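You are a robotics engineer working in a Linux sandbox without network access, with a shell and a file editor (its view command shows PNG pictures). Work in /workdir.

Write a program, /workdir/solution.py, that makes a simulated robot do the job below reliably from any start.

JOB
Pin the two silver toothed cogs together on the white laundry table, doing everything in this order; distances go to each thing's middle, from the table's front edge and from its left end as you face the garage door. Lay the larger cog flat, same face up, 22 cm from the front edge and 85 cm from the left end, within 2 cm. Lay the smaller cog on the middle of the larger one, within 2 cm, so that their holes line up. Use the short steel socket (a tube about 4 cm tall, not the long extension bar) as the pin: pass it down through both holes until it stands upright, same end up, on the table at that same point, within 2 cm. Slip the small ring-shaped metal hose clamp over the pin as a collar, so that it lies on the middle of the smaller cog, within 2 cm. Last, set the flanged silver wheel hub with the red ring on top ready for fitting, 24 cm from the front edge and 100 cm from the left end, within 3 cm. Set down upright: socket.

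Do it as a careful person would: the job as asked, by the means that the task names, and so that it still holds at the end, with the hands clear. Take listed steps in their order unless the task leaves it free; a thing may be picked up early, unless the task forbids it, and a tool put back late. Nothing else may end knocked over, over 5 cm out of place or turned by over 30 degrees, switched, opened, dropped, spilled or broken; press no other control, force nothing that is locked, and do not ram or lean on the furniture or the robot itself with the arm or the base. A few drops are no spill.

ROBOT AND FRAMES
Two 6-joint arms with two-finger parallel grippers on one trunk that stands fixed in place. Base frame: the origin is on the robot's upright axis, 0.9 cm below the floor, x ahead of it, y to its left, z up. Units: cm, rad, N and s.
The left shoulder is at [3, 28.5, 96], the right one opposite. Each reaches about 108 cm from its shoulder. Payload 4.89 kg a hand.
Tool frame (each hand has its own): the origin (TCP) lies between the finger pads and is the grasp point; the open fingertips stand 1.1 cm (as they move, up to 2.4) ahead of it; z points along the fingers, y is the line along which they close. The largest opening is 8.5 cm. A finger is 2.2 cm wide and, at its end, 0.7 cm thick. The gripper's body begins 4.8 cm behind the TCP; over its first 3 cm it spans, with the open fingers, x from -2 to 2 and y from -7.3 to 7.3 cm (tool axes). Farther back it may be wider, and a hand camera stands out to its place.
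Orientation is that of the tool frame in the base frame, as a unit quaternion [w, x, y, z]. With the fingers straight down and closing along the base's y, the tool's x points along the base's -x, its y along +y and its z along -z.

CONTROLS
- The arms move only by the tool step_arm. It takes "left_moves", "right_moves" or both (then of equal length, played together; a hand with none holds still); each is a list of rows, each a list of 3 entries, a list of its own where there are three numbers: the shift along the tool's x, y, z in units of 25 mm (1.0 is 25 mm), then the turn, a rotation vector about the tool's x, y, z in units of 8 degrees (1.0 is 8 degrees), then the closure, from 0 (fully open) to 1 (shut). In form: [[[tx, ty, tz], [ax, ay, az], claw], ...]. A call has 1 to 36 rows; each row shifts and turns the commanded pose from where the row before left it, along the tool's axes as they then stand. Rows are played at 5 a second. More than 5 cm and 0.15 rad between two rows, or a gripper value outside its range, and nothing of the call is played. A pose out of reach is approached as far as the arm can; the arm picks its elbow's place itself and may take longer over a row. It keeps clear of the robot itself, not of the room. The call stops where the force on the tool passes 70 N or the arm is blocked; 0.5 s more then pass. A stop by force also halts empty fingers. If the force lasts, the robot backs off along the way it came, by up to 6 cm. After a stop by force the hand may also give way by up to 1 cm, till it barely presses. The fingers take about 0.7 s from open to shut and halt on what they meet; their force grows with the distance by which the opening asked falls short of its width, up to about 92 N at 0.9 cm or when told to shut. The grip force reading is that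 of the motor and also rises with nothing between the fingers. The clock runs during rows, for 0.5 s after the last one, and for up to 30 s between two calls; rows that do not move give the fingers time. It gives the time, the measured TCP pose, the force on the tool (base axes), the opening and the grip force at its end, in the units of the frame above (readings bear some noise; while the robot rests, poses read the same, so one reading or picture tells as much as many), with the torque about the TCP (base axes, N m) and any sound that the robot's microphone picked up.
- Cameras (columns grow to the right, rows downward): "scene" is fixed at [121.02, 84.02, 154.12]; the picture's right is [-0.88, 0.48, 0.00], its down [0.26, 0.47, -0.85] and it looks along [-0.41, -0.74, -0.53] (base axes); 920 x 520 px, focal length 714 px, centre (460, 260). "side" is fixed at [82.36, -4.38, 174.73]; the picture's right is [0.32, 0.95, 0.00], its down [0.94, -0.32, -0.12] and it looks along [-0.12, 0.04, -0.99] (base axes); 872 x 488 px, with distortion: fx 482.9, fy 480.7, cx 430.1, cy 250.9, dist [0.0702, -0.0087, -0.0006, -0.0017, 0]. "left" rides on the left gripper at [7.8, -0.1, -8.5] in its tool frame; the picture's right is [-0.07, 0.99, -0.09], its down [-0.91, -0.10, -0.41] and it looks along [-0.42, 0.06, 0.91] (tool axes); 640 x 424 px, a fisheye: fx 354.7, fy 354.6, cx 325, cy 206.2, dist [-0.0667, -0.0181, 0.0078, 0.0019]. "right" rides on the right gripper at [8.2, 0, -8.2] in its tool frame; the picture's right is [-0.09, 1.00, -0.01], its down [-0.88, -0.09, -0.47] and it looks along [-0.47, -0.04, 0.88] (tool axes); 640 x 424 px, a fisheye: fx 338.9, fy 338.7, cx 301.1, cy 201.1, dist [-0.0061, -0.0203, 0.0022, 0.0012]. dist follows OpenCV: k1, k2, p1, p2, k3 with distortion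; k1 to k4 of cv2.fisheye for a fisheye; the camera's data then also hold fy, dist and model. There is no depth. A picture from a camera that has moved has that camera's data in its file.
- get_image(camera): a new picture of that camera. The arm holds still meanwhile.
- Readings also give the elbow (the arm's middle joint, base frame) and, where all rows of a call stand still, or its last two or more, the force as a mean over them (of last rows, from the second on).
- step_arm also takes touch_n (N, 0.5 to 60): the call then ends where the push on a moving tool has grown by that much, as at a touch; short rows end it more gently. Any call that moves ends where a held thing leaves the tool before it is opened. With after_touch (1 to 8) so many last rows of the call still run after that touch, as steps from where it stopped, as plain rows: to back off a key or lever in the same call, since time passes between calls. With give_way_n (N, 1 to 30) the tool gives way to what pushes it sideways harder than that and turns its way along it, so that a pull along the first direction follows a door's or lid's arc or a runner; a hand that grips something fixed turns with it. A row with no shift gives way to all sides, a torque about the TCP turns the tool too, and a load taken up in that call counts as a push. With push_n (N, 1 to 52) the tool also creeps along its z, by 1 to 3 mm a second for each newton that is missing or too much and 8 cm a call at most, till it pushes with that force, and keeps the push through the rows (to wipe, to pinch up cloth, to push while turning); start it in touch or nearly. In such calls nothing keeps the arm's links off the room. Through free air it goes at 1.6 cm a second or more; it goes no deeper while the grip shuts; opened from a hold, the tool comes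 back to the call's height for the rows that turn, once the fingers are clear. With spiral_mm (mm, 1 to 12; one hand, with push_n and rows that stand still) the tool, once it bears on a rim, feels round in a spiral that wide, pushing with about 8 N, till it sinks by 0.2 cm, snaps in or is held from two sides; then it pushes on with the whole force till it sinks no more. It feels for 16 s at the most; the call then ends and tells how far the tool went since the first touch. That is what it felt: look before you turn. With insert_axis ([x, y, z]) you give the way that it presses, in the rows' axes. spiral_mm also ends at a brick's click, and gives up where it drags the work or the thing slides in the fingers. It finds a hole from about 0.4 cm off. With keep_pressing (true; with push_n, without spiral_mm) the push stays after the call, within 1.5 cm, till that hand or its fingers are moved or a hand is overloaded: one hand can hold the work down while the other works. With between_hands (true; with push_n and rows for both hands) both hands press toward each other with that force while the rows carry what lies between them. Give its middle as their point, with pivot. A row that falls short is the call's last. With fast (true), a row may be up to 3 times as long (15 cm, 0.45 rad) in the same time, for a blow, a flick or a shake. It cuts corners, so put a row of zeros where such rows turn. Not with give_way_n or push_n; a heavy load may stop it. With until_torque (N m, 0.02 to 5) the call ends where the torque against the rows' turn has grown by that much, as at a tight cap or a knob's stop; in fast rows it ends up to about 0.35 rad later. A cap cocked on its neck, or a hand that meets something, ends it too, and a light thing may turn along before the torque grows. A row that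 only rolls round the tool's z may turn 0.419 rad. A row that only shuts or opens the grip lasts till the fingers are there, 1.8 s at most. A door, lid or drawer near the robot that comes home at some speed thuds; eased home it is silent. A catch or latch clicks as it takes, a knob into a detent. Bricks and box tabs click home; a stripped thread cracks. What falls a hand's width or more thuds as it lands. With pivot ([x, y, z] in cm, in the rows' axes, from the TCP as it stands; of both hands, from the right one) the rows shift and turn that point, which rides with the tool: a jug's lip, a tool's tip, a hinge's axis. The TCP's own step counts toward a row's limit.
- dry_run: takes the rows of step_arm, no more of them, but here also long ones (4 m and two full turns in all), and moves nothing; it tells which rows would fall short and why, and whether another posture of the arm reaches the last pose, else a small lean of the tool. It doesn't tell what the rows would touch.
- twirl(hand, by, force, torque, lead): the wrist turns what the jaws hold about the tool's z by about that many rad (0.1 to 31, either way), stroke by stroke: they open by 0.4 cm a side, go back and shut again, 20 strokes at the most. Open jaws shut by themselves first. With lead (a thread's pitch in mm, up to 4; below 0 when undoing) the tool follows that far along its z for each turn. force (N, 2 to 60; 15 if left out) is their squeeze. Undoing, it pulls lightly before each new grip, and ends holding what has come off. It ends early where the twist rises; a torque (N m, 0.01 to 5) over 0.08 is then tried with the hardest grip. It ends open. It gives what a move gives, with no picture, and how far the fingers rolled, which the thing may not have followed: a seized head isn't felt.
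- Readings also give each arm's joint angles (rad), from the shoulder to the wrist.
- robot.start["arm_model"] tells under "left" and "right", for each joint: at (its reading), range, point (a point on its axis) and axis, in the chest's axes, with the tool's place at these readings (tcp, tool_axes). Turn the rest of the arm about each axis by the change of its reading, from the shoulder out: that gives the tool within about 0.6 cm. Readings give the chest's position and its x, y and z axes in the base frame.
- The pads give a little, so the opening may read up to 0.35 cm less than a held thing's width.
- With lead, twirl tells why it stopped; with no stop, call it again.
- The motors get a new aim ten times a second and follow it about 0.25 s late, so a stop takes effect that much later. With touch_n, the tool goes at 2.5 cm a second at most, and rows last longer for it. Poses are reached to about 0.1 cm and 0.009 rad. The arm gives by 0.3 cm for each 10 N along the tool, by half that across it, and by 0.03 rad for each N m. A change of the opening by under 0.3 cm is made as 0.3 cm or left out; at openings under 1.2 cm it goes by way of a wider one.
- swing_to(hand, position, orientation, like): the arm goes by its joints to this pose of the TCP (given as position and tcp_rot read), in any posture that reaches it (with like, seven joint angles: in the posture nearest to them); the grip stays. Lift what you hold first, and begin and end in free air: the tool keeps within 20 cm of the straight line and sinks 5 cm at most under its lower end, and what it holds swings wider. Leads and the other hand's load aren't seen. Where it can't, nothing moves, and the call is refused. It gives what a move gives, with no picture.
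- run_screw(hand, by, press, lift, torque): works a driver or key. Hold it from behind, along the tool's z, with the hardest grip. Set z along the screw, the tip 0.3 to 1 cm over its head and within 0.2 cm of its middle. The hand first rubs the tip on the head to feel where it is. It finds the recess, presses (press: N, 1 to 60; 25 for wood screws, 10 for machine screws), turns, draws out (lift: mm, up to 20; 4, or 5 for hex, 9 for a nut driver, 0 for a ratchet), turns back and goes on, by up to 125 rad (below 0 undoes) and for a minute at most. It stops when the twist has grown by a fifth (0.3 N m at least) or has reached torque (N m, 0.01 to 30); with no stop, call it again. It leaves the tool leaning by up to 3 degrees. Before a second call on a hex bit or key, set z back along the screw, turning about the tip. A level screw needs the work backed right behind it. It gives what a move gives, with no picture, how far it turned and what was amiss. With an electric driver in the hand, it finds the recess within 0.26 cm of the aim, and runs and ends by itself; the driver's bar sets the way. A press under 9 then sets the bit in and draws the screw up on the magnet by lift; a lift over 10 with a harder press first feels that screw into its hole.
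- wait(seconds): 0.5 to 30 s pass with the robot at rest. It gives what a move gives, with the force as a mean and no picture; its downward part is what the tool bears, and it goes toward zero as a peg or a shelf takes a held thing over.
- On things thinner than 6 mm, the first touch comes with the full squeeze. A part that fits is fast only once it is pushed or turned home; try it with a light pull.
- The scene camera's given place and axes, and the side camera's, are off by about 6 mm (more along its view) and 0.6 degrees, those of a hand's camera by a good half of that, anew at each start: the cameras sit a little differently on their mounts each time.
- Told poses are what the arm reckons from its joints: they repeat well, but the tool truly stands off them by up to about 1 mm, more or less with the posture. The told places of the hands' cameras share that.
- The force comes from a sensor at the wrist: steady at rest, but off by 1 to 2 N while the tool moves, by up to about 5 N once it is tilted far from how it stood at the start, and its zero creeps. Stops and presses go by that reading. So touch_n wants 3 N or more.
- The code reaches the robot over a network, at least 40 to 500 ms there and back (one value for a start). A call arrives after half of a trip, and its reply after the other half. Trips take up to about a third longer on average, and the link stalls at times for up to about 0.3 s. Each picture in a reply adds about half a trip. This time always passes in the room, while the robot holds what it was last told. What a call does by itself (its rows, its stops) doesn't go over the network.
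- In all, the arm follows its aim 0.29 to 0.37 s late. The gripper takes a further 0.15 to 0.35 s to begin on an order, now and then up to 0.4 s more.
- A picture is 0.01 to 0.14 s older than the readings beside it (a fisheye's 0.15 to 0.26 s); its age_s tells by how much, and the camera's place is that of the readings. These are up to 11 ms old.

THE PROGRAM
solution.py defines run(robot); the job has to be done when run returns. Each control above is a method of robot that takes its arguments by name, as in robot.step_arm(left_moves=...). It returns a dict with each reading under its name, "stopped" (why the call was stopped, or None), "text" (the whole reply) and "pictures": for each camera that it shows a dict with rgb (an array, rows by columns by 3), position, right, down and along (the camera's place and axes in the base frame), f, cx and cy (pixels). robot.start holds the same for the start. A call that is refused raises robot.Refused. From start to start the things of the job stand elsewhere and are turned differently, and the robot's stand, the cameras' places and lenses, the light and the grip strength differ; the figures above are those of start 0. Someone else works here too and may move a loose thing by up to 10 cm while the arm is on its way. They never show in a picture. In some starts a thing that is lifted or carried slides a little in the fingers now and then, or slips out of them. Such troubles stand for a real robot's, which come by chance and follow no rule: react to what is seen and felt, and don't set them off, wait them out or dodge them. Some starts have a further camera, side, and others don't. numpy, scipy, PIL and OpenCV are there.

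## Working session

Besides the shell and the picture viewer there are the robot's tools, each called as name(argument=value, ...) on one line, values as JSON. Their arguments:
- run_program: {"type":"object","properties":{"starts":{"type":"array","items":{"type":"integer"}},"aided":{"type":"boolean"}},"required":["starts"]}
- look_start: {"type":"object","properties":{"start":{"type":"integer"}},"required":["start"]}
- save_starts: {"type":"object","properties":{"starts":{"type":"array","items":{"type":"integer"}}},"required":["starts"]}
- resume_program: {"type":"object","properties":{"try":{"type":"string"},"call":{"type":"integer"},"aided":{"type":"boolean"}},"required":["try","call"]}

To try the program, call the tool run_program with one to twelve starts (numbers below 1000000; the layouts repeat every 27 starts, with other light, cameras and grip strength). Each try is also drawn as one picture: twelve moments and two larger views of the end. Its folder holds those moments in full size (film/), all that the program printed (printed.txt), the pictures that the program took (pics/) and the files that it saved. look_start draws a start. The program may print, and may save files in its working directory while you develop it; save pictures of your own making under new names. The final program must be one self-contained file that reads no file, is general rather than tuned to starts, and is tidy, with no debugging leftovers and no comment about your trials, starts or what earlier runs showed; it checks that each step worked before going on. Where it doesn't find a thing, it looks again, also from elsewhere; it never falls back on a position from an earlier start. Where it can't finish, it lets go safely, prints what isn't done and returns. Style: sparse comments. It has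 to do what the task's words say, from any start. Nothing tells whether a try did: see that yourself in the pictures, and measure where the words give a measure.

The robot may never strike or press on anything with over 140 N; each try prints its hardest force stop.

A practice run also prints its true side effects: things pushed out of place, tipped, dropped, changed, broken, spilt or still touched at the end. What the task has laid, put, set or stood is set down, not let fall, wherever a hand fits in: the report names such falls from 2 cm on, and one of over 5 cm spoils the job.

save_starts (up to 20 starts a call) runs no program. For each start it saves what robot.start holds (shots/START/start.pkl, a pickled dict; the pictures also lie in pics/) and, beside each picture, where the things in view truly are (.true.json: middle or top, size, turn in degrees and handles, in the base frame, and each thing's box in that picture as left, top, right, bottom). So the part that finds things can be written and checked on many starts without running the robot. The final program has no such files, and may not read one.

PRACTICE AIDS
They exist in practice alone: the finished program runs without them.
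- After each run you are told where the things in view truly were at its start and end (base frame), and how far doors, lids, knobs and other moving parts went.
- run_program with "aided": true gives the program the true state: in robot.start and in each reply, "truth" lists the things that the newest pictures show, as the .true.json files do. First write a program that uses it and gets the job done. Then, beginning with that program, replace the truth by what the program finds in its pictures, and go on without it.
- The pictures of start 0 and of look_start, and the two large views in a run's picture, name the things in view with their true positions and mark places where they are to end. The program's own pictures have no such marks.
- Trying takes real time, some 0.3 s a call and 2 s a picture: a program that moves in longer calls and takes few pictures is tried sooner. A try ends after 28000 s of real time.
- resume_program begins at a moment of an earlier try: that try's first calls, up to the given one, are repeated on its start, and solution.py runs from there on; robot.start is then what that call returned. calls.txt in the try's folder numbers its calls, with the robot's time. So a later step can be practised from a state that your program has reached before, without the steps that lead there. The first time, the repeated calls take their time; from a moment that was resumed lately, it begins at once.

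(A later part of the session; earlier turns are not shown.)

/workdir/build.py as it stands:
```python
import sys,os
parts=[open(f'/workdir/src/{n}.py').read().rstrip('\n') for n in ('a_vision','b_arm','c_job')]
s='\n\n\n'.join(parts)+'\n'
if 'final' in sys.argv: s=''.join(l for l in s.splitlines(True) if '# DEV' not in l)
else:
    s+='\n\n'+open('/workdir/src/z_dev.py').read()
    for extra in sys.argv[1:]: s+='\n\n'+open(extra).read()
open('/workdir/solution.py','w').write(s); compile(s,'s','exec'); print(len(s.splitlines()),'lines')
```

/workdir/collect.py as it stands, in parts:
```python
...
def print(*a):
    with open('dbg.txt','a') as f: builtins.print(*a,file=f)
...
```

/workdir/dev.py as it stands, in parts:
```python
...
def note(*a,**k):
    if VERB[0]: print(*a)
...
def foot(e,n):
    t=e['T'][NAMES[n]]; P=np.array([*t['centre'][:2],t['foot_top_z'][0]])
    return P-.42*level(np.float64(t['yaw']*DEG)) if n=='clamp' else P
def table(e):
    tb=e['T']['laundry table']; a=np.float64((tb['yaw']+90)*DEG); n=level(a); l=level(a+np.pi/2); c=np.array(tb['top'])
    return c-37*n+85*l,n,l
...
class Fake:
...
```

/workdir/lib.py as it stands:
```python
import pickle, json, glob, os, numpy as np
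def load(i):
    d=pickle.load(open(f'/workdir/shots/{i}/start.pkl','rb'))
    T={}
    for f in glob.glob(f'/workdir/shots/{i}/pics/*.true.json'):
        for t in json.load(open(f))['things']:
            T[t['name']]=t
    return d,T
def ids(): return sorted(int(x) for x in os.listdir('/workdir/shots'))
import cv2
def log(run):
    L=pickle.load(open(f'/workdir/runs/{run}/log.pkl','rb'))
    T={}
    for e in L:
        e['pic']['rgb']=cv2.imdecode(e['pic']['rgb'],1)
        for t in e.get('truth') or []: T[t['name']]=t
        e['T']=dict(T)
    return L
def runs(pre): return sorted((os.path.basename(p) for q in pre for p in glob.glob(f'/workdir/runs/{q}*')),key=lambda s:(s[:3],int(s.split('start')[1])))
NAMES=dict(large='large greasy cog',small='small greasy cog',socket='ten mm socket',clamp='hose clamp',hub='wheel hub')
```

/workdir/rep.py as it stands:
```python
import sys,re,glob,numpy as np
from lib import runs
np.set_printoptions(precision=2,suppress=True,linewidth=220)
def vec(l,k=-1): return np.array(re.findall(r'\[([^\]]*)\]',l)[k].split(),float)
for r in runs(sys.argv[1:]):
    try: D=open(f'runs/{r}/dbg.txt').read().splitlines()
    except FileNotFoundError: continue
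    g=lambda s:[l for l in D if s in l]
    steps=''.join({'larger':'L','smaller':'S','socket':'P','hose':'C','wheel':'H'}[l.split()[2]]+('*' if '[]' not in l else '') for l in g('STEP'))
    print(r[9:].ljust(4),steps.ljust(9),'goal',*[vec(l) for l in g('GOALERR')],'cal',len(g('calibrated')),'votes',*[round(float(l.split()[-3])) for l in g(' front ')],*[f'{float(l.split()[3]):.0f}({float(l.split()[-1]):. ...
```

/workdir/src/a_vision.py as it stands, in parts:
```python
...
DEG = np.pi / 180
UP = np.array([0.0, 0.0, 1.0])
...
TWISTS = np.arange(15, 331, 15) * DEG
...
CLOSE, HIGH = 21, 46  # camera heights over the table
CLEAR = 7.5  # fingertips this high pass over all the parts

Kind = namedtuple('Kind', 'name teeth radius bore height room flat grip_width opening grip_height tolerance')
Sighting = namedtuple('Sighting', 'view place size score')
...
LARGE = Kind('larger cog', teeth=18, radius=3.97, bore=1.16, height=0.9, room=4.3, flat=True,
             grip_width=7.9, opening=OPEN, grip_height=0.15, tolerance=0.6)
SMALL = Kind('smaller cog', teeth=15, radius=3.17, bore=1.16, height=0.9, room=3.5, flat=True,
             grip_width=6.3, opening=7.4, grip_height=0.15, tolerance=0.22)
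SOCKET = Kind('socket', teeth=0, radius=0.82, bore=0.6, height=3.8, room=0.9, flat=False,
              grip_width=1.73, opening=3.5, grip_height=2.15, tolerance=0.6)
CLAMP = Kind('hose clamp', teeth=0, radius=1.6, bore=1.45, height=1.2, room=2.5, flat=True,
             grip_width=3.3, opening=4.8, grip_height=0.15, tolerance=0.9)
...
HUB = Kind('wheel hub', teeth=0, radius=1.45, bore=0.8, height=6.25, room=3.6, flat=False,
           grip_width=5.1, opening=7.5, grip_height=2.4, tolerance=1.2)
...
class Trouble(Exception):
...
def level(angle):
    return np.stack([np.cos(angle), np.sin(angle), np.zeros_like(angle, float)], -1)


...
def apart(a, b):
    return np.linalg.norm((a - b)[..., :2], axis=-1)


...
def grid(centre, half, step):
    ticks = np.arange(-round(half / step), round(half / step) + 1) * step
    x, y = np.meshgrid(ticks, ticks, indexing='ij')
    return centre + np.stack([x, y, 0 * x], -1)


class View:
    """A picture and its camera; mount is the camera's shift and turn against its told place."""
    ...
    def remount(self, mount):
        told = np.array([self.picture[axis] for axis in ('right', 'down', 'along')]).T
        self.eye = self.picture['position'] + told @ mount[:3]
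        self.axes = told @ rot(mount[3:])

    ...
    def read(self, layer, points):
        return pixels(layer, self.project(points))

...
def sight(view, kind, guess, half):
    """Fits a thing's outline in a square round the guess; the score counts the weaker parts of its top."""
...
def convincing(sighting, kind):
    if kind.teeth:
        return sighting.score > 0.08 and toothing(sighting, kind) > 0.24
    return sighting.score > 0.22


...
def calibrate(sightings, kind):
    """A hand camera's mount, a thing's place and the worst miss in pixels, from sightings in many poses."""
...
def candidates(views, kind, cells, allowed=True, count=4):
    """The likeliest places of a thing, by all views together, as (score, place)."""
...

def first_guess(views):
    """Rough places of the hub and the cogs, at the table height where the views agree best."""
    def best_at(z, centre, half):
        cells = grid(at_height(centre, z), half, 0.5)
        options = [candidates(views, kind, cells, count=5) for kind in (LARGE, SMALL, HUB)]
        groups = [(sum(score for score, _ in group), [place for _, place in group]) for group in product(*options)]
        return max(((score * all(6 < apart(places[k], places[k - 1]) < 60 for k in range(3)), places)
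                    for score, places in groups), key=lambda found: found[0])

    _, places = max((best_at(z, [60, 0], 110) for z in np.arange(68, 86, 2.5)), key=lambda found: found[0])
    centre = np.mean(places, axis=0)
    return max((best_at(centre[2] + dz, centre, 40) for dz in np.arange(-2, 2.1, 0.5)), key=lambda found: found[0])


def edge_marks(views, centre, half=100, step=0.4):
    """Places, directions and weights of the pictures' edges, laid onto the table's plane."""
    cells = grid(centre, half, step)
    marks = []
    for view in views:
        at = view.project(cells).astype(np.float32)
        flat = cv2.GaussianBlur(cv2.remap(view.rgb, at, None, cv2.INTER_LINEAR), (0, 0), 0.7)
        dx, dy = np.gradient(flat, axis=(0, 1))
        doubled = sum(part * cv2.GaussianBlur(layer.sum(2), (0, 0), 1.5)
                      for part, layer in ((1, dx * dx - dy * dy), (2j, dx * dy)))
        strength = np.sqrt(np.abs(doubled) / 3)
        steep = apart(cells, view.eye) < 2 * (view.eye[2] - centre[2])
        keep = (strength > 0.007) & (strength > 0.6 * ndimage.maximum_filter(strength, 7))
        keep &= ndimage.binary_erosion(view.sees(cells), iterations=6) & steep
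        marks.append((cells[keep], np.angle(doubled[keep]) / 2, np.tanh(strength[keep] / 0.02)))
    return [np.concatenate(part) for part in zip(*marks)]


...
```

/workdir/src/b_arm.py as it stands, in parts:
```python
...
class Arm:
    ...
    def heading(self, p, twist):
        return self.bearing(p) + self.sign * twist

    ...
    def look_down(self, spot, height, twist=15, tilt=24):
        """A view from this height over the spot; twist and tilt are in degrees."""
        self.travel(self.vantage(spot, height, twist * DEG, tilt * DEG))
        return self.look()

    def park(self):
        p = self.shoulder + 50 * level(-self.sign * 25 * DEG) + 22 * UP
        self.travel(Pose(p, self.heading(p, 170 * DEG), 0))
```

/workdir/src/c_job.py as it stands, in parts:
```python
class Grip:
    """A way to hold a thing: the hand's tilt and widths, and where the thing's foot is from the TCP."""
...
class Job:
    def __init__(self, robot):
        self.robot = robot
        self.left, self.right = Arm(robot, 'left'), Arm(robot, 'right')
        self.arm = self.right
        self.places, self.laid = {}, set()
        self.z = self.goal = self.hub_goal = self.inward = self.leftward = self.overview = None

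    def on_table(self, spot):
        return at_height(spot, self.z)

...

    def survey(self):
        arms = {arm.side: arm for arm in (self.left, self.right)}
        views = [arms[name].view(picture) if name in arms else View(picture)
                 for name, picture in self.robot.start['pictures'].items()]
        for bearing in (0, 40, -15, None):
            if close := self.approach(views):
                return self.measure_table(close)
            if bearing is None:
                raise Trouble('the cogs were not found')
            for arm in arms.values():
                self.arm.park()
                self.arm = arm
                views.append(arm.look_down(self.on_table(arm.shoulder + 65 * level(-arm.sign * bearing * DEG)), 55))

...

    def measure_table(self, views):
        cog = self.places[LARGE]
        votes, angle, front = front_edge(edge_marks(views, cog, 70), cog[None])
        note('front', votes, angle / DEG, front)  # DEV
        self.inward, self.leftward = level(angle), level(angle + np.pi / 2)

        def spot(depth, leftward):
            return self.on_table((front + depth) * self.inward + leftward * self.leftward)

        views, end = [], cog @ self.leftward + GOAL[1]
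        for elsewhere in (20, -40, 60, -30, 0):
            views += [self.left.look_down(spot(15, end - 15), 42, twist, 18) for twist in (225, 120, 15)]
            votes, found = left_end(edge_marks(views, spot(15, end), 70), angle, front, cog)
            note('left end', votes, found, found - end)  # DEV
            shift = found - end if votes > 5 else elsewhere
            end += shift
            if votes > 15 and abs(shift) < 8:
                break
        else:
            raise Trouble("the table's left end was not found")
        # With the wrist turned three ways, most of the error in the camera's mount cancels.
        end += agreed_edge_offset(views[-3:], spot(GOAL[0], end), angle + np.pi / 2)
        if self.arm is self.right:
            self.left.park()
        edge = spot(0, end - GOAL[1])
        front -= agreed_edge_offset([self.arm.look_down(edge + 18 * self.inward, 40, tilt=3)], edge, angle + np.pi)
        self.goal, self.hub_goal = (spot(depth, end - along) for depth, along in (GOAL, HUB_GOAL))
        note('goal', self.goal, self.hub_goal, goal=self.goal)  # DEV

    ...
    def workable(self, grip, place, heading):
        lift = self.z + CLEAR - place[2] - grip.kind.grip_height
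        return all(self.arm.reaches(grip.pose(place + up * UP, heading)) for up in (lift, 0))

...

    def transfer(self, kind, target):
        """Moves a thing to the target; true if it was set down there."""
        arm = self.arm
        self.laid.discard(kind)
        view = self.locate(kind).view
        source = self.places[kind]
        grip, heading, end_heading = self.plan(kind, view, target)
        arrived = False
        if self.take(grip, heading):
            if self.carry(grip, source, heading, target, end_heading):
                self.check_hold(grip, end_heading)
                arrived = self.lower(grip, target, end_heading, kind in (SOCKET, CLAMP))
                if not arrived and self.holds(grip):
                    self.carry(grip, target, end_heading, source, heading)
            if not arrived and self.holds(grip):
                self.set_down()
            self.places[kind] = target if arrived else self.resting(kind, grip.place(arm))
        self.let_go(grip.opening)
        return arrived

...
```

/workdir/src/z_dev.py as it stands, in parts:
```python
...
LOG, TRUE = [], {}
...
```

run_program(starts=[23,24,9,17,22,28,33,37,38,39,40,41], aided=true)

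```text
start 23: the program ran to its end; ended at 375 s after 149 calls; force stops 0; side effects: none; picture: runs/011_start23/film.png
truly, at the start (base frame, cm): large greasy cog middle [81.7, -34.2, 75.7], turned 6.0 degrees; laundry table top [97.1, -28.3, 75.2], turned -97.0 degrees; small greasy cog middle [83.1, -9.0, 75.7], turned -174.0 degrees; ten mm socket middle [93.8, -15.6, 77.1], turned -38.0 degrees; hose clamp middle [66.1, -26.9, 75.8], turned 153.0 degrees; wheel hub middle [104.6, -20.3, 77.8], turned 84.0 degrees; face cloth middle [81.9, 13.9, 75.5], its own corners [[92.1, -4.0, 75.5], [99.5, 23.1, 75.5], [72.3, 31.1, 75.5], [64.9, 3.9, 75.5]], 100% lying open
truly, at the end (base frame, cm): large greasy cog middle [82.3, -26.9, 75.7], turned 13.0 degrees; laundry table top [97.1, -28.3, 75.2], turned -97.0 degrees; small greasy cog middle [82.2, -27.0, 76.6], turned 174.0 degrees; ten mm socket middle [82.2, -26.9, 77.1], turned -44.0 degrees; hose clamp middle [81.8, -26.7, 77.6], turned 147.0 degrees; wheel hub middle [82.4, -42.1, 77.8], turned 71.0 degrees; hub bearing middle [82.4, -42.1, 80.9], slid to 0.0 (shut 0.0, open 1.1)
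truly, parts that move: hub bearing slides from 0 (shut) to 11 (open) mm: 0 at the start, 0 to 0 on the way, 0 at the end; clothespin jaw turns from 0 (shut) to 15 (open) degrees: -0 at the start, -0 to -0 on the way, -0 at the end; clothespin jaw turns from 0 (shut) to 15 (open) degrees: -0 at the start, -0 to -0 on the way, -0 at the end; clothespin jaw turns from 0 (shut) to 15 (open) degrees: -0 at the start, -0 to -0 on the way, -0 at the end

start 24: the program ran to its end; ended at 316 s after 131 calls; force stops 0; side effects: none; picture: runs/011_start24/film.png
truly, at the start (base frame, cm): large greasy cog middle [79.8, -2.1, 75.9], turned -15.0 degrees; laundry table top [96.0, -8.7, 75.5], turned -86.0 degrees; small greasy cog middle [75.4, 7.5, 75.9], turned -179.0 degrees; ten mm socket middle [97.8, 4.2, 77.4], turned -153.0 degrees; hose clamp middle [75.4, -27.2, 76.1], turned -100.0 degrees; wheel hub middle [99.1, -9.4, 78.1], turned -171.0 degrees; face cloth middle [73.4, 30.1, 75.8], its own corners [[86.7, 14.3, 75.8], [89.2, 42.3, 75.8], [61.0, 45.3, 75.8], [58.5, 17.2, 75.8]], 100% lying open
truly, at the end (base frame, cm): large greasy cog middle [80.9, -9.7, 75.9], turned -20.0 degrees; laundry table top [96.0, -8.7, 75.5], turned -86.0 degrees; small greasy cog middle [81.0, -9.7, 76.8], turned 170.0 degrees; ten mm socket middle [81.0, -9.7, 77.4], turned -156.0 degrees; hose clamp middle [81.1, -10.1, 77.9], turned -82.0 degrees; wheel hub middle [83.9, -24.6, 78.1], turned -178.0 degrees; hub bearing middle [83.9, -24.6, 81.2], slid to 0.0 (shut 0.0, open 1.1); pet bowl middle [69.8, 56.3, 78.2], turned 58.0 degrees
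truly, parts that move: hub bearing slides from 0 (shut) to 11 (open) mm: 0 at the start, 0 to 0 on the way, 0 at the end; clothespin jaw turns from 0 (shut) to 15 (open) degrees: -0 at the start, -0 to -0 on the way, -0 at the end; clothespin jaw turns from 0 (shut) to 15 (open) degrees: -0 at the start, -0 to -0 on the way, -0 at the end; kitchen scale tare button slides from 0 (shut) to 2 (open) mm: -0 at the start, -0 to -0 on the way, -0 at the end; clothespin jaw turns from 0 (shut) to 15 (open) degrees: -0 at the start, -0 to -0 on the way, -0 at the end; clothespin jaw turns from 0 (shut) to 15 (open) degrees: -0 at the start, -0 to -0 on the way, -0 at the end

start 9: the program ran to its end; ended at 381 s after 153 calls; force stops 0; side effects: none; picture: runs/011_start9/film.png
truly, at the start (base frame, cm): large greasy cog middle [87.7, -24.6, 76.0], turned 45.0 degrees; laundry table top [100.6, -7.7, 75.5], turned -85.0 degrees; small greasy cog middle [81.8, 6.3, 76.0], turned 67.0 degrees; ten mm socket middle [90.2, 7.7, 77.4], turned -30.0 degrees; hose clamp middle [64.9, -4.7, 76.1], turned -69.0 degrees; wheel hub middle [96.9, -8.6, 78.1], turned 95.0 degrees; face cloth middle [76.9, 30.4, 75.8], its own corners [[90.6, 15.0, 75.8], [92.3, 43.1, 75.8], [63.9, 45.2, 75.8], [62.3, 17.1, 75.8]], 100% lying open
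truly, at the end (base frame, cm): large greasy cog middle [85.6, -8.9, 76.0], turned 55.0 degrees; laundry table top [100.6, -7.7, 75.5], turned -85.0 degrees; small greasy cog middle [85.7, -9.0, 76.9], turned 54.0 degrees; ten mm socket middle [85.6, -8.9, 77.4], turned -38.0 degrees; hose clamp middle [85.7, -9.2, 77.9], turned -81.0 degrees; wheel hub middle [88.9, -23.7, 78.1], turned 88.0 degrees; hub bearing middle [88.9, -23.7, 81.2], slid to 0.0 (shut 0.0, open 1.1); pet bowl middle [68.4, 56.4, 78.3], turned 69.0 degrees
truly, parts that move: hub bearing slides from 0 (shut) to 11 (open) mm: 0 at the start, 0 to 0 on the way, 0 at the end; kitchen scale tare button slides from 0 (shut) to 2 (open) mm: -0 at the start, -0 to -0 on the way, -0 at the end; clothespin jaw turns from 0 (shut) to 15 (open) degrees: -0 at the start, -0 to -0 on the way, -0 at the end; clothespin jaw turns from 0 (shut) to 15 (open) degrees: -0 at the start, -0 to -0 on the way, -0 at the end; clothespin jaw turns from 0 (shut) to 15 (open) degrees: -0 at the start, -0 to -0 on the way, -0 at the end; clothespin jaw turns from 0 (shut) to 15 (open) degrees: -0 at the start, -0 to -0 on the way, -0 at the end

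start 17: the program ran to its end; ended at 325 s after 131 calls; force stops 0; side effects: none; picture: runs/011_start17/film.png
truly, at the start (base frame, cm): large greasy cog middle [78.9, -25.6, 76.2], turned 120.0 degrees; laundry table top [97.7, -19.9, 75.8], turned -91.0 degrees; small greasy cog middle [78.4, -7.8, 76.2], turned -22.0 degrees; ten mm socket middle [99.7, -4.9, 77.7], turned -129.0 degrees; hose clamp middle [67.4, 1.2, 76.4], turned 156.0 degrees; wheel hub middle [99.0, -21.9, 78.4], turned 89.0 degrees; face cloth middle [78.6, 20.7, 76.1], its own corners [[90.5, 3.8, 76.1], [95.3, 31.6, 76.1], [67.5, 36.9, 76.1], [62.6, 9.2, 76.1]], 100% lying open
truly, at the end (base frame, cm): large greasy cog middle [82.9, -19.4, 76.2], turned 124.0 degrees; laundry table top [97.7, -19.9, 75.8], turned -91.0 degrees; small greasy cog middle [82.9, -19.4, 77.1], turned -31.0 degrees; ten mm socket middle [82.9, -19.5, 77.7], turned -134.0 degrees; hose clamp middle [82.6, -19.2, 78.2], turned 133.0 degrees; wheel hub middle [84.4, -34.5, 78.4], turned 82.0 degrees; hub bearing middle [84.4, -34.5, 81.5], slid to 0.0 (shut 0.0, open 1.1)
truly, parts that move: hub bearing slides from 0 (shut) to 11 (open) mm: 0 at the start, 0 to 0 on the way, 0 at the end; clothespin jaw turns from 0 (shut) to 15 (open) degrees: -0 at the start, -0 to -0 on the way, -0 at the end; clothespin jaw turns from 0 (shut) to 15 (open) degrees: -0 at the start, -0 to -0 on the way, -0 at the end; clothespin jaw turns from 0 (shut) to 15 (open) degrees: -0 at the start, -0 to -0 on the way, -0 at the end; clothespin jaw turns from 0 (shut) to 15 (open) degrees: -0 at the start, -0 to -0 on the way, -0 at the end

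start 22: the program ran to its end; ended at 444 s after 159 calls; force stops 0; side effects: none; picture: runs/011_start22/film.png
truly, at the start (base frame, cm): large greasy cog middle [71.7, -36.3, 76.1], turned -180.0 degrees; laundry table top [97.5, -19.0, 75.6], turned -92.0 degrees; small greasy cog middle [68.3, -6.0, 76.1], turned 153.0 degrees; ten mm socket middle [98.0, -20.5, 77.5], turned 75.0 degrees; hose clamp middle [67.6, -21.8, 76.2], turned -133.0 degrees; wheel hub middle [102.8, -27.3, 78.2], turned -2.0 degrees; face cloth middle [78.8, 21.8, 75.9], its own corners [[90.5, 4.8, 75.9], [95.6, 32.5, 75.9], [67.8, 38.1, 75.9], [62.7, 10.4, 75.9]], 100% lying open
truly, at the end (base frame, cm): large greasy cog middle [82.7, -18.6, 76.1], turned -168.0 degrees; laundry table top [97.5, -19.0, 75.6], turned -92.0 degrees; small greasy cog middle [82.7, -18.6, 77.0], turned 140.0 degrees; ten mm socket middle [82.7, -18.6, 77.5], turned 79.0 degrees; hose clamp middle [82.6, -19.0, 78.0], turned -130.0 degrees; wheel hub middle [84.0, -33.7, 78.2], turned -5.0 degrees; hub bearing middle [84.0, -33.7, 81.3], slid to 0.0 (shut 0.0, open 1.1); socket extension middle [101.4, -0.9, 76.2], turned 88.0 degrees
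truly, parts that move: hub bearing slides from 0 (shut) to 11 (open) mm: 0 at the start, 0 to 0 on the way, 0 at the end; clothespin jaw turns from 0 (shut) to 15 (open) degrees: -0 at the start, -0 to -0 on the way, -0 at the end; kitchen scale tare button slides from 0 (shut) to 2 (open) mm: -0 at the start, -0 to -0 on the way, -0 at the end; clothespin jaw turns from 0 (shut) to 15 (open) degrees: -0 at the start, -0 to -0 on the way, -0 at the end; clothespin jaw turns from 0 (shut) to 15 (open) degrees: -0 at the start, -0 to -0 on the way, -0 at the end

start 28: the program ran to its end; ended at 380 s after 137 calls; force stops 0; side effects: none; picture: runs/011_start28/film.png
truly, at the start (base frame, cm): large greasy cog middle [74.8, -35.4, 76.9], turned -47.0 degrees; laundry table top [92.8, -25.5, 76.5], turned -96.0 degrees; small greasy cog middle [76.3, -10.0, 76.9], turned 84.0 degrees; ten mm socket middle [88.1, -5.9, 78.4], turned 138.0 degrees; hose clamp middle [61.3, -11.3, 77.1], turned -49.0 degrees; wheel hub middle [97.1, -33.2, 79.1], turned -162.0 degrees; face cloth middle [77.1, 16.5, 76.8], its own corners [[87.5, -1.3, 76.8], [94.7, 26.0, 76.8], [67.3, 33.6, 76.8], [60.2, 6.4, 76.8]], 100% lying open
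truly, at the end (base frame, cm): large greasy cog middle [78.0, -23.7, 76.9], turned -39.0 degrees; laundry table top [92.8, -25.5, 76.5], turned -96.0 degrees; small greasy cog middle [78.0, -23.6, 77.8], turned 74.0 degrees; ten mm socket middle [78.0, -23.7, 78.4], turned 129.0 degrees; hose clamp middle [78.2, -24.1, 78.9], turned -60.0 degrees; wheel hub middle [78.2, -38.9, 79.1], turned -165.0 degrees; hub bearing middle [78.2, -38.9, 82.2], slid to 0.0 (shut 0.0, open 1.1)
truly, parts that move: hub bearing slides from 0 (shut) to 11 (open) mm: 0 at the start, 0 to 0 on the way, 0 at the end; kitchen scale tare button slides from 0 (shut) to 2 (open) mm: -0 at the start, -0 to -0 on the way, -0 at the end; clothespin jaw turns from 0 (shut) to 15 (open) degrees: -0 at the start, -0 to -0 on the way, -0 at the end; clothespin jaw turns from 0 (shut) to 15 (open) degrees: -0 at the start, -0 to -0 on the way, -0 at the end; clothespin jaw turns from 0 (shut) to 15 (open) degrees: -0 at the start, -0 to -0 on the way, -0 at the end; clothespin jaw turns from 0 (shut) to 15 (open) degrees: -0 at the start, -0 to -0 on the way, -0 at the end

start 33: the program ran to its end; ended at 336 s after 130 calls; force stops 0; side effects: none; picture: runs/011_start33/film.png
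truly, at the start (base frame, cm): large greasy cog middle [74.2, 52.7, 77.0], turned 69.0 degrees; laundry table top [74.5, 62.9, 76.6], turned -41.0 degrees; small greasy cog middle [57.5, 60.8, 77.0], turned -47.0 degrees; ten mm socket middle [71.4, 76.2, 78.5], turned -61.0 degrees; hose clamp middle [40.5, 50.8, 77.2], turned -19.0 degrees; wheel hub middle [90.1, 66.6, 79.2], turned 61.0 degrees; face cloth middle [31.0, 74.0, 76.9], its own corners [[51.6, 72.4, 76.9], [33.2, 93.8, 76.9], [11.4, 75.7, 76.9], [29.7, 54.3, 76.9]], 100% lying open
truly, at the end (base frame, cm): large greasy cog middle [65.0, 51.7, 77.0], turned 70.0 degrees; laundry table top [74.5, 62.9, 76.6], turned -41.0 degrees; small greasy cog middle [65.0, 51.7, 77.9], turned -58.0 degrees; ten mm socket middle [65.1, 51.6, 78.5], turned -79.0 degrees; hose clamp middle [65.5, 51.5, 79.0], turned -18.0 degrees; wheel hub middle [77.5, 43.2, 79.2], turned 45.0 degrees; hub bearing middle [77.5, 43.2, 82.3], slid to 0.0 (shut 0.0, open 1.1); socket extension middle [67.8, 83.3, 77.2], turned 139.0 degrees
truly, parts that move: hub bearing slides from 0 (shut) to 11 (open) mm: 0 at the start, 0 to 0 on the way, 0 at the end; clothespin jaw turns from 0 (shut) to 15 (open) degrees: -0 at the start, -0 to -0 on the way, -0 at the end; clothespin jaw turns from 0 (shut) to 15 (open) degrees: -0 at the start, -0 to -0 on the way, -0 at the end; clothespin jaw turns from 0 (shut) to 15 (open) degrees: -0 at the start, -0 to -0 on the way, -0 at the end

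start 37: the program ran to its end; ended at 287 s after 120 calls; force stops 0; side effects: none; picture: runs/011_start37/film.png
truly, at the start (base frame, cm): large greasy cog middle [82.6, -20.0, 77.3], turned 145.0 degrees; laundry table top [97.3, -9.5, 76.9], turned -86.0 degrees; small greasy cog middle [85.3, 4.6, 77.3], turned -163.0 degrees; ten mm socket middle [95.2, 3.0, 78.8], turned 157.0 degrees; hose clamp middle [68.9, 8.1, 77.5], turned -58.0 degrees; wheel hub middle [108.8, -24.0, 79.5], turned -6.0 degrees; face cloth middle [74.4, 29.1, 77.2], its own corners [[87.9, 13.4, 77.2], [90.0, 41.5, 77.2], [61.8, 44.2, 77.2], [59.6, 16.1, 77.2]], 100% lying open
truly, at the end (base frame, cm): large greasy cog middle [82.5, -10.8, 77.3], turned 147.0 degrees; laundry table top [97.3, -9.5, 76.9], turned -86.0 degrees; small greasy cog middle [82.5, -10.7, 78.2], turned -176.0 degrees; ten mm socket middle [82.5, -10.7, 78.8], turned 146.0 degrees; hose clamp middle [82.7, -11.1, 79.3], turned -59.0 degrees; wheel hub middle [108.8, -24.0, 79.5], turned -6.0 degrees; hub bearing middle [108.8, -24.0, 82.6], slid to 0.0 (shut 0.0, open 1.1); cereal box middle [124.9, -20.2, 83.4], turned -150.0 degrees; socket extension middle [103.8, 16.2, 77.5], turned 94.0 degrees; rice box middle [125.8, 8.5, 85.9], turned -86.0 degrees; face cloth middle [123.6, -42.8, 78.2], its own corners [[130.2, -48.7, 77.2], [130.1, -47.8, 77.7], [132.1, -47.5, 77.8], [130.2, -48.9, 78.9]], 28% lying open
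truly, parts that move: hub bearing slides from 0 (shut) to 11 (open) mm: 0 at the start, 0 to 0 on the way, 0 at the end; kitchen scale tare button slides from 0 (shut) to 2 (open) mm: -0 at the start, -0 to -0 on the way, -0 at the end; clothespin jaw turns from 0 (shut) to 15 (open) degrees: -0 at the start, -0 to -0 on the way, -0 at the end; clothespin jaw turns from 0 (shut) to 15 (open) degrees: -0 at the start, -0 to -0 on the way, -0 at the end; clothespin jaw turns from 0 (shut) to 15 (open) degrees: -0 at the start, -0 to -0 on the way, -0 at the end; clothespin jaw turns from 0 (shut) to 15 (open) degrees: -0 at the start, -0 to -0 on the way, -0 at the end
Stopped, as the wheel hub or its place is out of reach. Not in place: wheel hub.

start 38: the program ran to its end; ended at 320 s after 133 calls; force stops 0; side effects: none; picture: runs/011_start38/film.png
truly, at the start (base frame, cm): large greasy cog middle [87.5, -8.6, 77.1], turned 13.0 degrees; laundry table top [96.2, -5.2, 76.7], turned -83.0 degrees; small greasy cog middle [86.4, 12.2, 77.1], turned 179.0 degrees; ten mm socket middle [98.2, 8.2, 78.6], turned -160.0 degrees; hose clamp middle [74.1, -25.7, 77.3], turned -36.0 degrees; wheel hub middle [101.6, -16.0, 79.3], turned 108.0 degrees; face cloth middle [71.6, 32.3, 77.0], its own corners [[85.7, 17.3, 77.0], [86.6, 45.4, 77.0], [58.3, 46.8, 77.0], [57.3, 18.7, 77.0]], 100% lying open; plastic cup middle [94.7, 46.5, 82.2], turned 134.0 degrees; pet bowl middle [63.8, 59.0, 79.4], turned 77.0 degrees; kibble tub middle [84.5, 66.3, 83.7], turned -41.0 degrees
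truly, at the end (base frame, cm): large greasy cog middle [81.5, -7.0, 77.1], turned 12.0 degrees; laundry table top [96.2, -5.2, 76.7], turned -83.0 degrees; small greasy cog middle [81.5, -6.9, 78.0], turned 171.0 degrees; ten mm socket middle [81.5, -6.9, 78.6], turned -156.0 degrees; hose clamp middle [81.9, -7.1, 79.1], turned -31.0 degrees; wheel hub middle [101.6, -16.0, 79.3], turned 108.0 degrees; hub bearing middle [101.6, -16.0, 82.4], slid to 0.0 (shut 0.0, open 1.1); socket extension middle [105.1, 14.2, 77.3], turned 97.0 degrees; cereal box middle [126.4, -9.2, 85.7], turned -86.0 degrees; rice box middle [121.9, 9.2, 85.7], turned -66.0 degrees; face cloth middle [123.8, -37.3, 78.0], its own corners [[130.7, -42.9, 77.0], [130.6, -42.0, 77.5], [132.6, -41.6, 77.6], [130.7, -43.1, 78.7]], 28% lying open
truly, parts that move: hub bearing slides from 0 (shut) to 11 (open) mm: 0 at the start, 0 to 0 on the way, 0 at the end; clothespin jaw turns from 0 (shut) to 15 (open) degrees: -0 at the start, -0 to -0 on the way, -0 at the end; clothespin jaw turns from 0 (shut) to 15 (open) degrees: -0 at the start, -0 to -0 on the way, -0 at the end; clothespin jaw turns from 0 (shut) to 15 (open) degrees: -0 at the start, -0 to -0 on the way, -0 at the end; kitchen scale tare button slides from 0 (shut) to 2 (open) mm: -0 at the start, -0 to -0 on the way, -0 at the end; clothespin jaw turns from 0 (shut) to 15 (open) degrees: -0 at the start, -0 to -0 on the way, -0 at the end
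Stopped, as the wheel hub or its place is out of reach. Not in place: wheel hub.

start 39: the program ran to its end; ended at 338 s after 141 calls; force stops 0; side effects: none; picture: runs/011_start39/film.png
truly, at the start (base frame, cm): large greasy cog middle [75.2, -31.1, 76.1], turned -104.0 degrees; laundry table top [95.2, -14.1, 75.7], turned -87.0 degrees; small greasy cog middle [76.4, -3.9, 76.1], turned -17.0 degrees; ten mm socket middle [89.1, -7.3, 77.6], turned -78.0 degrees; hose clamp middle [61.8, -22.7, 76.3], turned -168.0 degrees; wheel hub middle [98.8, -6.8, 78.3], turned 95.0 degrees; face cloth middle [72.8, 24.8, 76.0], its own corners [[86.0, 8.9, 76.0], [88.6, 37.0, 76.0], [60.4, 40.1, 76.0], [57.8, 12.0, 76.0]], 100% lying open
truly, at the end (base frame, cm): large greasy cog middle [80.5, -15.3, 76.1], turned -94.0 degrees; laundry table top [95.2, -14.1, 75.7], turned -87.0 degrees; small greasy cog middle [80.5, -15.2, 77.0], turned -26.0 degrees; ten mm socket middle [80.5, -15.3, 77.6], turned -81.0 degrees; hose clamp middle [80.2, -15.4, 78.1], turned -159.0 degrees; wheel hub middle [83.1, -30.1, 78.3], turned 82.0 degrees; hub bearing middle [83.1, -30.1, 81.4], slid to 0.0 (shut 0.0, open 1.1); socket extension middle [100.3, 10.6, 76.3], turned 83.0 degrees; pet bowl middle [65.5, 52.6, 78.4], turned 90.0 degrees; face cloth middle [72.8, 24.8, 76.0], its own corners [[86.0, 8.9, 76.0], [88.6, 37.0, 76.0], [60.4, 40.1, 76.0], [57.8, 12.0, 76.0]], 100% lying open; cereal box middle [121.0, -22.8, 84.7], turned -83.0 degrees
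truly, parts that move: hub bearing slides from 0 (shut) to 11 (open) mm: 0 at the start, 0 to 0 on the way, 0 at the end; kitchen scale tare button slides from 0 (shut) to 2 (open) mm: -0 at the start, -0 to -0 on the way, -0 at the end; clothespin jaw turns from 0 (shut) to 15 (open) degrees: -0 at the start, -0 to -0 on the way, -0 at the end; clothespin jaw turns from 0 (shut) to 15 (open) degrees: -0 at the start, -0 to -0 on the way, -0 at the end; clothespin jaw turns from 0 (shut) to 15 (open) degrees: -0 at the start, -0 to -0 on the way, -0 at the end; clothespin jaw turns from 0 (shut) to 15 (open) degrees: -0 at the start, -0 to -0 on the way, -0 at the end

start 40: the program ran to its end; ended at 373 s after 149 calls; force stops 0; side effects: none; picture: runs/011_start40/film.png
truly, at the start (base frame, cm): large greasy cog middle [79.5, -26.0, 75.6], turned 75.0 degrees; laundry table top [98.9, -12.0, 75.2], turned -87.0 degrees; small greasy cog middle [83.1, -2.9, 75.6], turned 93.0 degrees; ten mm socket middle [91.2, 2.3, 77.1], turned 175.0 degrees; hose clamp middle [72.6, -5.3, 75.8], turned 178.0 degrees; wheel hub middle [95.6, -8.8, 77.8], turned 170.0 degrees; face cloth middle [76.6, 26.9, 75.5], its own corners [[89.8, 11.1, 75.5], [92.4, 39.1, 75.5], [64.2, 42.2, 75.5], [61.5, 14.2, 75.5]], 100% lying open; dish towel middle [84.7, -72.9, 75.7], its own corners [[92.2, -52.8, 75.5], [91.9, -53.0, 76.0], [91.1, -92.8, 76.0], [91.5, -92.9, 75.5]], 55% lying open
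truly, at the end (base frame, cm): large greasy cog middle [84.2, -13.0, 75.6], turned 81.0 degrees; laundry table top [98.9, -12.0, 75.2], turned -87.0 degrees; small greasy cog middle [84.2, -13.0, 76.5], turned 87.0 degrees; ten mm socket middle [84.1, -13.0, 77.1], turned 168.0 degrees; hose clamp middle [83.9, -13.0, 77.6], turned 165.0 degrees; wheel hub middle [87.0, -27.9, 77.8], turned 160.0 degrees; hub bearing middle [87.0, -27.9, 80.9], slid to 0.0 (shut 0.0, open 1.1); pet bowl middle [69.1, 60.2, 77.9], turned 54.0 degrees
truly, parts that move: hub bearing slides from 0 (shut) to 11 (open) mm: 0 at the start, 0 to 0 on the way, 0 at the end; kitchen scale tare button slides from 0 (shut) to 2 (open) mm: -0 at the start, -0 to -0 on the way, -0 at the end; clothespin jaw turns from 0 (shut) to 15 (open) degrees: -0 at the start, -0 to -0 on the way, -0 at the end; clothespin jaw turns from 0 (shut) to 15 (open) degrees: -0 at the start, -0 to -0 on the way, -0 at the end; clothespin jaw turns from 0 (shut) to 15 (open) degrees: -0 at the start, -0 to -0 on the way, -0 at the end

start 41: the program ran to its end; ended at 390 s after 141 calls; force stops 0; side effects: none; picture: runs/011_start41/film.png
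truly, at the start (base frame, cm): large greasy cog middle [72.4, -31.4, 77.2], turned 33.0 degrees; laundry table top [95.0, -24.2, 76.7], turned -96.0 degrees; small greasy cog middle [72.0, -2.8, 77.2], turned -88.0 degrees; ten mm socket middle [94.2, -11.6, 78.6], turned 14.0 degrees; hose clamp middle [63.5, -0.4, 77.3], turned -4.0 degrees; wheel hub middle [97.1, -22.9, 79.3], turned -19.0 degrees; face cloth middle [79.4, 17.9, 77.0], its own corners [[89.8, 0.0, 77.0], [97.0, 27.3, 77.0], [69.7, 35.0, 77.0], [62.5, 7.8, 77.0]], 100% lying open
truly, at the end (base frame, cm): large greasy cog middle [80.7, -22.4, 77.2], turned 39.0 degrees; laundry table top [95.0, -24.2, 76.7], turned -96.0 degrees; small greasy cog middle [80.8, -22.4, 78.1], turned -104.0 degrees; ten mm socket middle [80.7, -22.4, 78.6], turned 8.0 degrees; hose clamp middle [81.3, -22.5, 79.1], turned -21.0 degrees; wheel hub middle [81.0, -37.6, 79.3], turned -28.0 degrees; hub bearing middle [81.0, -37.6, 82.4], slid to 0.0 (shut 0.0, open 1.1); socket extension middle [101.2, -6.5, 77.3], turned 84.0 degrees
truly, parts that move: hub bearing slides from 0 (shut) to 11 (open) mm: 0 at the start, 0 to 0 on the way, 0 at the end; clothespin jaw turns from 0 (shut) to 15 (open) degrees: -0 at the start, -0 to -0 on the way, -0 at the end; clothespin jaw turns from 0 (shut) to 15 (open) degrees: -0 at the start, -0 to -0 on the way, -0 at the end; clothespin jaw turns from 0 (shut) to 15 (open) degrees: -0 at the start, -0 to -0 on the way, -0 at the end; clothespin jaw turns from 0 (shut) to 15 (open) degrees: -0 at the start, -0 to -0 on the way, -0 at the end
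```

```bash
cd /workdir && python3 rep.py 011; tail -4 runs/011_start37/dbg.txt; tail -4 runs/011_start38/dbg.txt; cat > t_r.py <<'E'
from dev import *
for run,i in (('011_start37',10),('011_start38',11)):
    L=log(run); e=L[-1]; arm=Arm(Fake(i),e['side']); c,n,l=table(e); P=foot(e,'hub'); G=c+24*n-100*l
    print(run,e['side'],P,G,apart(P,arm.shoulder),apart(G,arm.shoulder))
    for side in ('left','right'):
      job=Job(Fake(i)); job.arm=arm=Arm(Fake(i),side); job.z=P[2]
      for tilt in range(0,91,10):
        g=Grip(HUB,tilt*DEG)
        print(side,tilt,[[int(round(t/DEG)) for t in np.r_[0,TWISTS] if job.workable(g,Q,arm.heading(Q,t))][:4] for Q in (P,G)])
E
python3 t_r.py; grep -h "plan " runs/01[01]*/dbg.txt | awk '{print $3,$(NF-4)}' | sort | uniq -c | tr '\n' ';'
```

```text
9    LSPCH     goal [0.05 0.01 0.03] cal 1 votes 66 7(16) 30(0) likely 5 low 5 off 0.06 0.07 0.08 0.02 0.06 slid | 153/58 END 380.3
17   LSPCH     goal [0.13 0.08 0.08] cal 1 votes 68 21(6) likely 4 low 5 off 0.06 0.07 0.1 0.05 0.09 slid | 131/47 END 325.1
22   LSPCCH    goal [ 0.09 -0.09 -0.03] cal 1 votes 78 16(18) 57(0) likely 6 low 5 off 0.07 0.03 0.08 0.12 0.04 slid | 159/59 END 442.7
23   LLSPCH    goal [ 0.09 -0.45 -0.02] cal 1 votes 73 11(6) 30(0) likely 5 low 5 off 0.02 0.12 0.06 0.12 0.05 slid | 149/55 END 374.4
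24   LSPCH     goal [-0.06  0.03 -0.03] cal 1 votes 91 60(-8) likely 4 low 5 off 0.03 0.09 0.08 0.08 0.08 slid | 131/47 END 315.6
28   LSPCH     goal [ 0.13  0.2  -0.09] cal 1 votes 58 24(12) 51(0) likely 4 low 5 off 0.1 0.07 0.03 0.1 0.04 slid | 137/50 END 379.6
33   LSPCH     goal [ 0.15 -0.18  0.01] cal 1 votes 73 45(6) likely 4 low 5 off 0.14 0.07 0.08 0.11 0.02 slid | 130/47 END 336.1
37   LSPCH     goal [ 0.19 -0.01  0.01] cal 1 votes 83 50(8) 99(0) likely 4 low 4 off 0.13 0.11 0.02 0.02 slid | 120/46 END 287.3
38   LSSPCH    goal [ 0.11  0.08 -0.02] cal 1 votes 70 36(2) likely 4 low 4 off 0.08 0.12 0.02 0.06 slid | 133/48 END 319.7 66/29 STOPPED stopped in row 13 (left hand): the held thing 
39   LSPCH     goal [ 0.15 -0.38 -0.1 ] cal 1 votes 89 56(14) 135(0) likely 4 low 5 off 0.17 0.1 0.03 0.03 0.03 slid | 141/52 END 337.5
40   LLSPCH    goal [ 0.27 -0.29 -0.04] cal 1 votes 103 51(12) 106(0) likely 5 low 5 off 0.06 0.05 0.08 0.11 0.03 slid | 149/55 END 372.6
41   LSPCH     goal [0.57 0.26 0.09] cal 1 votes 76 34(10) 98(0) likely 4 low 5 off 0.07 0.04 0.04 0.19 0.08 slid | 141/51 END 389.1
116/44   off 0.02
118/45 STEP wheel hub []
120/46   seen wheel hub 0.6 0.97 0.77 0 ERR [0.11 0.13 0.01] tilt 0
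120/46 END 287.3
129/46   off 0.06
131/47 STEP wheel hub []
133/48   seen wheel hub 0.6 0.98 0.89 0 ERR [-0.   -0.07 -0.02] tilt 0
133/48 END 319.7
011_start37 left [108.8 -24.   76.9] [ 85.38 -25.37  76.9 ] 122.1631695725025 104.11352368963985
left 0 [[], []]
left 10 [[], []]
left 20 [[], []]
left 30 [[], []]
left 40 [[], [15]]
left 50 [[], [15, 30, 330]]
left 60 [[], [15, 30, 330]]
left 70 [[], [30]]
left 80 [[], []]
left 90 [[], []]
right 0 [[], [15, 30, 45, 60]]
right 10 [[], [15, 30, 45, 60]]
right 20 [[], [15, 30, 45, 60]]
right 30 [[], [15, 30, 45, 60]]
right 40 [[15], [15, 30, 45, 60]]
right 50 [[15, 30, 330], [15, 30, 45, 60]]
right 60 [[15, 30, 330], [15, 30, 45, 60]]
right 70 [[30], [15, 30, 45, 75]]
right 80 [[], [30, 90, 300]]
right 90 [[], []]
011_start38 left [101.6 -16.   76.7] [ 85.12 -21.67  76.7 ] 111.8303380125447 101.57182023134379
left 0 [[], []]
left 10 [[], []]
left 20 [[], []]
left 30 [[], [15]]
left 40 [[], [15, 30, 330]]
left 50 [[], [15, 30, 45, 315]]
left 60 [[], [15, 30, 45, 330]]
left 70 [[], [30, 45]]
left 80 [[], []]
left 90 [[], []]
right 0 [[], [15, 30, 45, 60]]
right 10 [[], [15, 30, 45, 60]]
right 20 [[], [15, 30, 45, 60]]
right 30 [[15, 30, 45, 330], [15, 30, 45, 60]]
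right 40 [[15, 30, 45, 315], [15, 30, 45, 60]]
right 50 [[15, 30, 45, 60], [15, 30, 45, 60]]
right 60 [[15, 30, 45, 60], [15, 30, 45, 60]]
right 70 [[30, 45, 315], [15, 30, 45, 90]]
right 80 [[], [30, 90, 300]]
right 90 [[], []]
     20 hose 0.0;      1 hose 10.0;      2 hose 15.0;      1 hose 5.0;     22 larger 0.0;      1 larger 15.0;      1 larger 20.0;      1 larger 5.0;     23 smaller 0.0;      1 smaller 10.0;      1 smaller 5.0;     12 socket 15.0;      5 socket 20.0;      2 socket 25.0;      1 socket 30.0;      1 socket 35.0;      5 socket 40.0;     11 wheel 15.0;      3 wheel 20.0;      4 wheel 25.0;      2 wheel 30.0;      1 wheel 35.0;
```

```bash
cd /workdir && head -2 runs/011_start37/dbg.txt && head -2 runs/011_start38/dbg.txt && python3 - <<'E'
p='src/c_job.py'; s=open(p).read()
a=s.index("    def survey(self):"); b=s.index("    def measure_table")
s=s[:a]+'''    def use(self, arm):
        (self.left if arm is self.right else self.right).park()
        self.arm = arm

    def survey(self):
        arms = {arm.side: arm for arm in self.arms}
        views = [arms[name].view(picture) if name in arms else View(picture)
                 for name, picture in self.robot.start['pictures'].items()]
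        for bearing in (0, 40, -15, None):
            if close := self.approach(views):
                return self.measure_table(close)
            if bearing is None:
                raise Trouble('the cogs were not found')
            for arm in self.arms:
                self.use(arm)
                views.append(arm.look_down(self.on_table(arm.shoulder + 65 * level(-arm.sign * bearing * DEG)), 55))

    def approach(self, views):
        """Brings the nearer arm over the cogs and calibrates its camera there; gives its high views."""
        large, small, _ = first_guess(views)
        note('first', large, small)  # DEV
        centre, self.z = (large + small) / 2, large[2]
        self.use(min(self.arms, key=lambda arm: apart(arm.shoulder, large)))
        across = level(self.arm.bearing(centre) + np.pi / 2)
        close = [self.arm.look_down(centre + side * across, 48, tilt=18) for side in (-14, 14)]
        large, _, _ = first_guess(close + [view for view in views if not view.fisheye])
        note('second', large)  # DEV
        place = self.calibrate_camera(LARGE, large)
        if place is None:
            return None
        self.z, self.places[LARGE] = place[2], place
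        for view in close:
            view.remount(self.arm.mount)
        return close

    def calibrate_camera(self, kind, place):
        """Finds the camera's mount by looking at a thing from all round; gives the thing's place, or None."""
        arm, sightings = self.arm, []
        across = level(arm.bearing(place) + np.pi / 2)
        for side, height, twist, tilt in ((0, 36, 15, 24), (10, 25, 15, 24), (0, 23, 15, 44), (-10, 23, 15, 24),
                                          (0, 22, 15, 5), (0, 22, 105, 12), (0, 22, 195, 10), (0, 36, 195, 15)):
            seen = sight(arm.look_down(place + side * across, height, twist, tilt), kind, place, 3)
            note('cal', seen.place, seen.size, seen.score)  # DEV
            if seen.score > 0.15 and (sightings or convincing(seen, kind)):
                sightings.append(seen)
                mount, place, miss = calibrate(sightings, kind)
            elif not sightings:
                return None
        note('calibrated', mount[:3], mount[3:] / DEG, miss, calibrate.x[9:], err=(kind, place))  # DEV
        if len(sightings) < 6 or miss > 3:
            return None
        arm.mount = mount
        return place

'''+s[b:]
s=s.replace("self.left, self.right = Arm(robot, 'left'), Arm(robot, 'right')","self.arms = self.left, self.right = Arm(robot, 'left'), Arm(robot, 'right')")
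s=s.replace('''    def transfer(self, kind, target):
        """Moves a thing to the target; true if it was set down there."""
        arm = self.arm
        self.laid.discard(kind)
''','''    def choose_arm(self, kind, target):
        """Changes arms where this one would have to stretch; true once the camera in use is calibrated."""
        def stretch(arm):
            return max(apart(arm.shoulder, self.places[kind]), apart(arm.shoulder, target), EASY_REACH)

        nearer = min(self.arms, key=stretch)
        if stretch(self.arm) > stretch(nearer) + 3:
            self.use(nearer)
        return self.arm.mount.any() or self.calibrate_camera(kind, self.places[kind]) is not None

    def transfer(self, kind, target):
        """Moves a thing to the target; true if it was set down there."""
        if not self.choose_arm(kind, target):
            return False
        arm = self.arm
        self.laid.discard(kind)
''')
open(p,'w').write(s)
p='src/a_vision.py'; s=open(p).read()
s=s.replace("CLEAR = 7.5  # fingertips this high pass over all the parts\n","CLEAR = 7.5  # fingertips this high pass over all the parts\nEASY_REACH = 98\n")
a=s.index("def first_guess"); b=s.index("def edge_marks")
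s=s[:a]+'''def first_guess(views):
    """Rough places of the cogs and the hub, at the table height where the views agree best."""
    def merit(group):
        scores, places = zip(*group)
        return sum(scores) * all(6 < apart(places[k], places[k - 1]) < 60 for k in range(3))

    def best(centre, half, rises):
        groups = []
        for rise in rises:
            cells = grid(centre + rise * UP, half, 0.5)
            groups += product(*(candidates(views, kind, cells, count=5) for kind in (LARGE, SMALL, HUB)))
        return [place for _, place in max(groups, key=merit)]

    rough = best(np.array([60, 0, 0]), 110, np.arange(68, 86, 2.5))
    return best(np.mean(rough, axis=0), 40, np.arange(-2, 2.1, 0.5))


'''+s[b:]
open(p,'w').write(s)
E
cat > inj1.py <<'E'
# force arm changes: the left arm begins, every later step changes arms if the other one can do it
_use = Job.use
def choose_arm(self, kind, target):
    other = self.left if self.arm is self.right else self.right
    st = max(apart(other.shoulder, self.places[kind]), apart(other.shoulder, target))
    note('other stretch', st)
    if kind is not LARGE and st < 106 and (other.mount.any() or kind is FIRST[0] or kind is HUB):
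        self.use(other)
    return self.arm.mount.any() or self.calibrate_camera(kind, self.places[kind]) is not None
Job.choose_arm = choose_arm
FIRST = [None]
_survey = Job.survey
def survey(self):
    _survey(self)
    FIRST[0] = [SOCKET, CLAMP, HUB, SOCKET, SMALL][int(abs(TRUE['laundry table']['yaw']) + TRUE['laundry table']['top'][0] * 10) % 5]
    note('FIRST', FIRST[0].name)
Job.survey = survey
E
python3 build.py inj1.py; python3 - <<'E'
from lib import *
for i in ids():
    d,T=load(i); t=T['laundry table']; print(i,['P','C','H','P','S'][int(abs(t['yaw'])+t['top'][0]*10)%5],t['top'][1],end=' | ')
E
```

```text
0/3 first 1.15 [ 82.67 -19.83  76.  ] [85.67  4.67 76.  ] [111.17  30.17  76.  ]
5/5 second 1.71 [ 83.33 -19.33  76.5 ] [85.83  4.67 76.5 ] [109.33 -23.83  76.5 ]
0/3 first 1.3 [87.  -8.5 75.5] [86.5 13.  75.5] [93.5 48.  75.5]
5/5 second 1.68 [87.33 -8.83 75.  ] [86.33 12.67 75.  ] [101.33 -15.83  75.  ]
1047 lines
0 C -7.5 | 1 S -25.5 | 2 P -19.4 | 3 S -20.6 | 4 S -18.3 | 5 P -2.8 | 6 C 62.9 | 7 C -12.0 | 8 C 64.4 | 9 C -7.7 | 10 S -9.5 | 11 P -5.2 | 12 S -14.1 | 13 C -12.0 | 14 C -24.2 | 15 P -21.4 | 16 H -77.1 | 17 P -19.9 | 18 C -24.6 | 19 P -17.8 | 20 H -16.4 | 21 H -11.0 | 22 H -19.0 | 23 P -28.3 | 24 C -8.7 | 25 S -17.3 | 26 P -5.9 | 27 H -7.5 | 28 S -25.5 | 29 P -19.4 | 30 S -20.6 | 31 S -18.3 | 32 P -2.9 | 33 C 62.9 | 34 C -12.0 | 35 C 64.4 | 43 H -77.1 | 54 C -7.5 | 81 C -7.5 | 108 C -7.5 | 
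```

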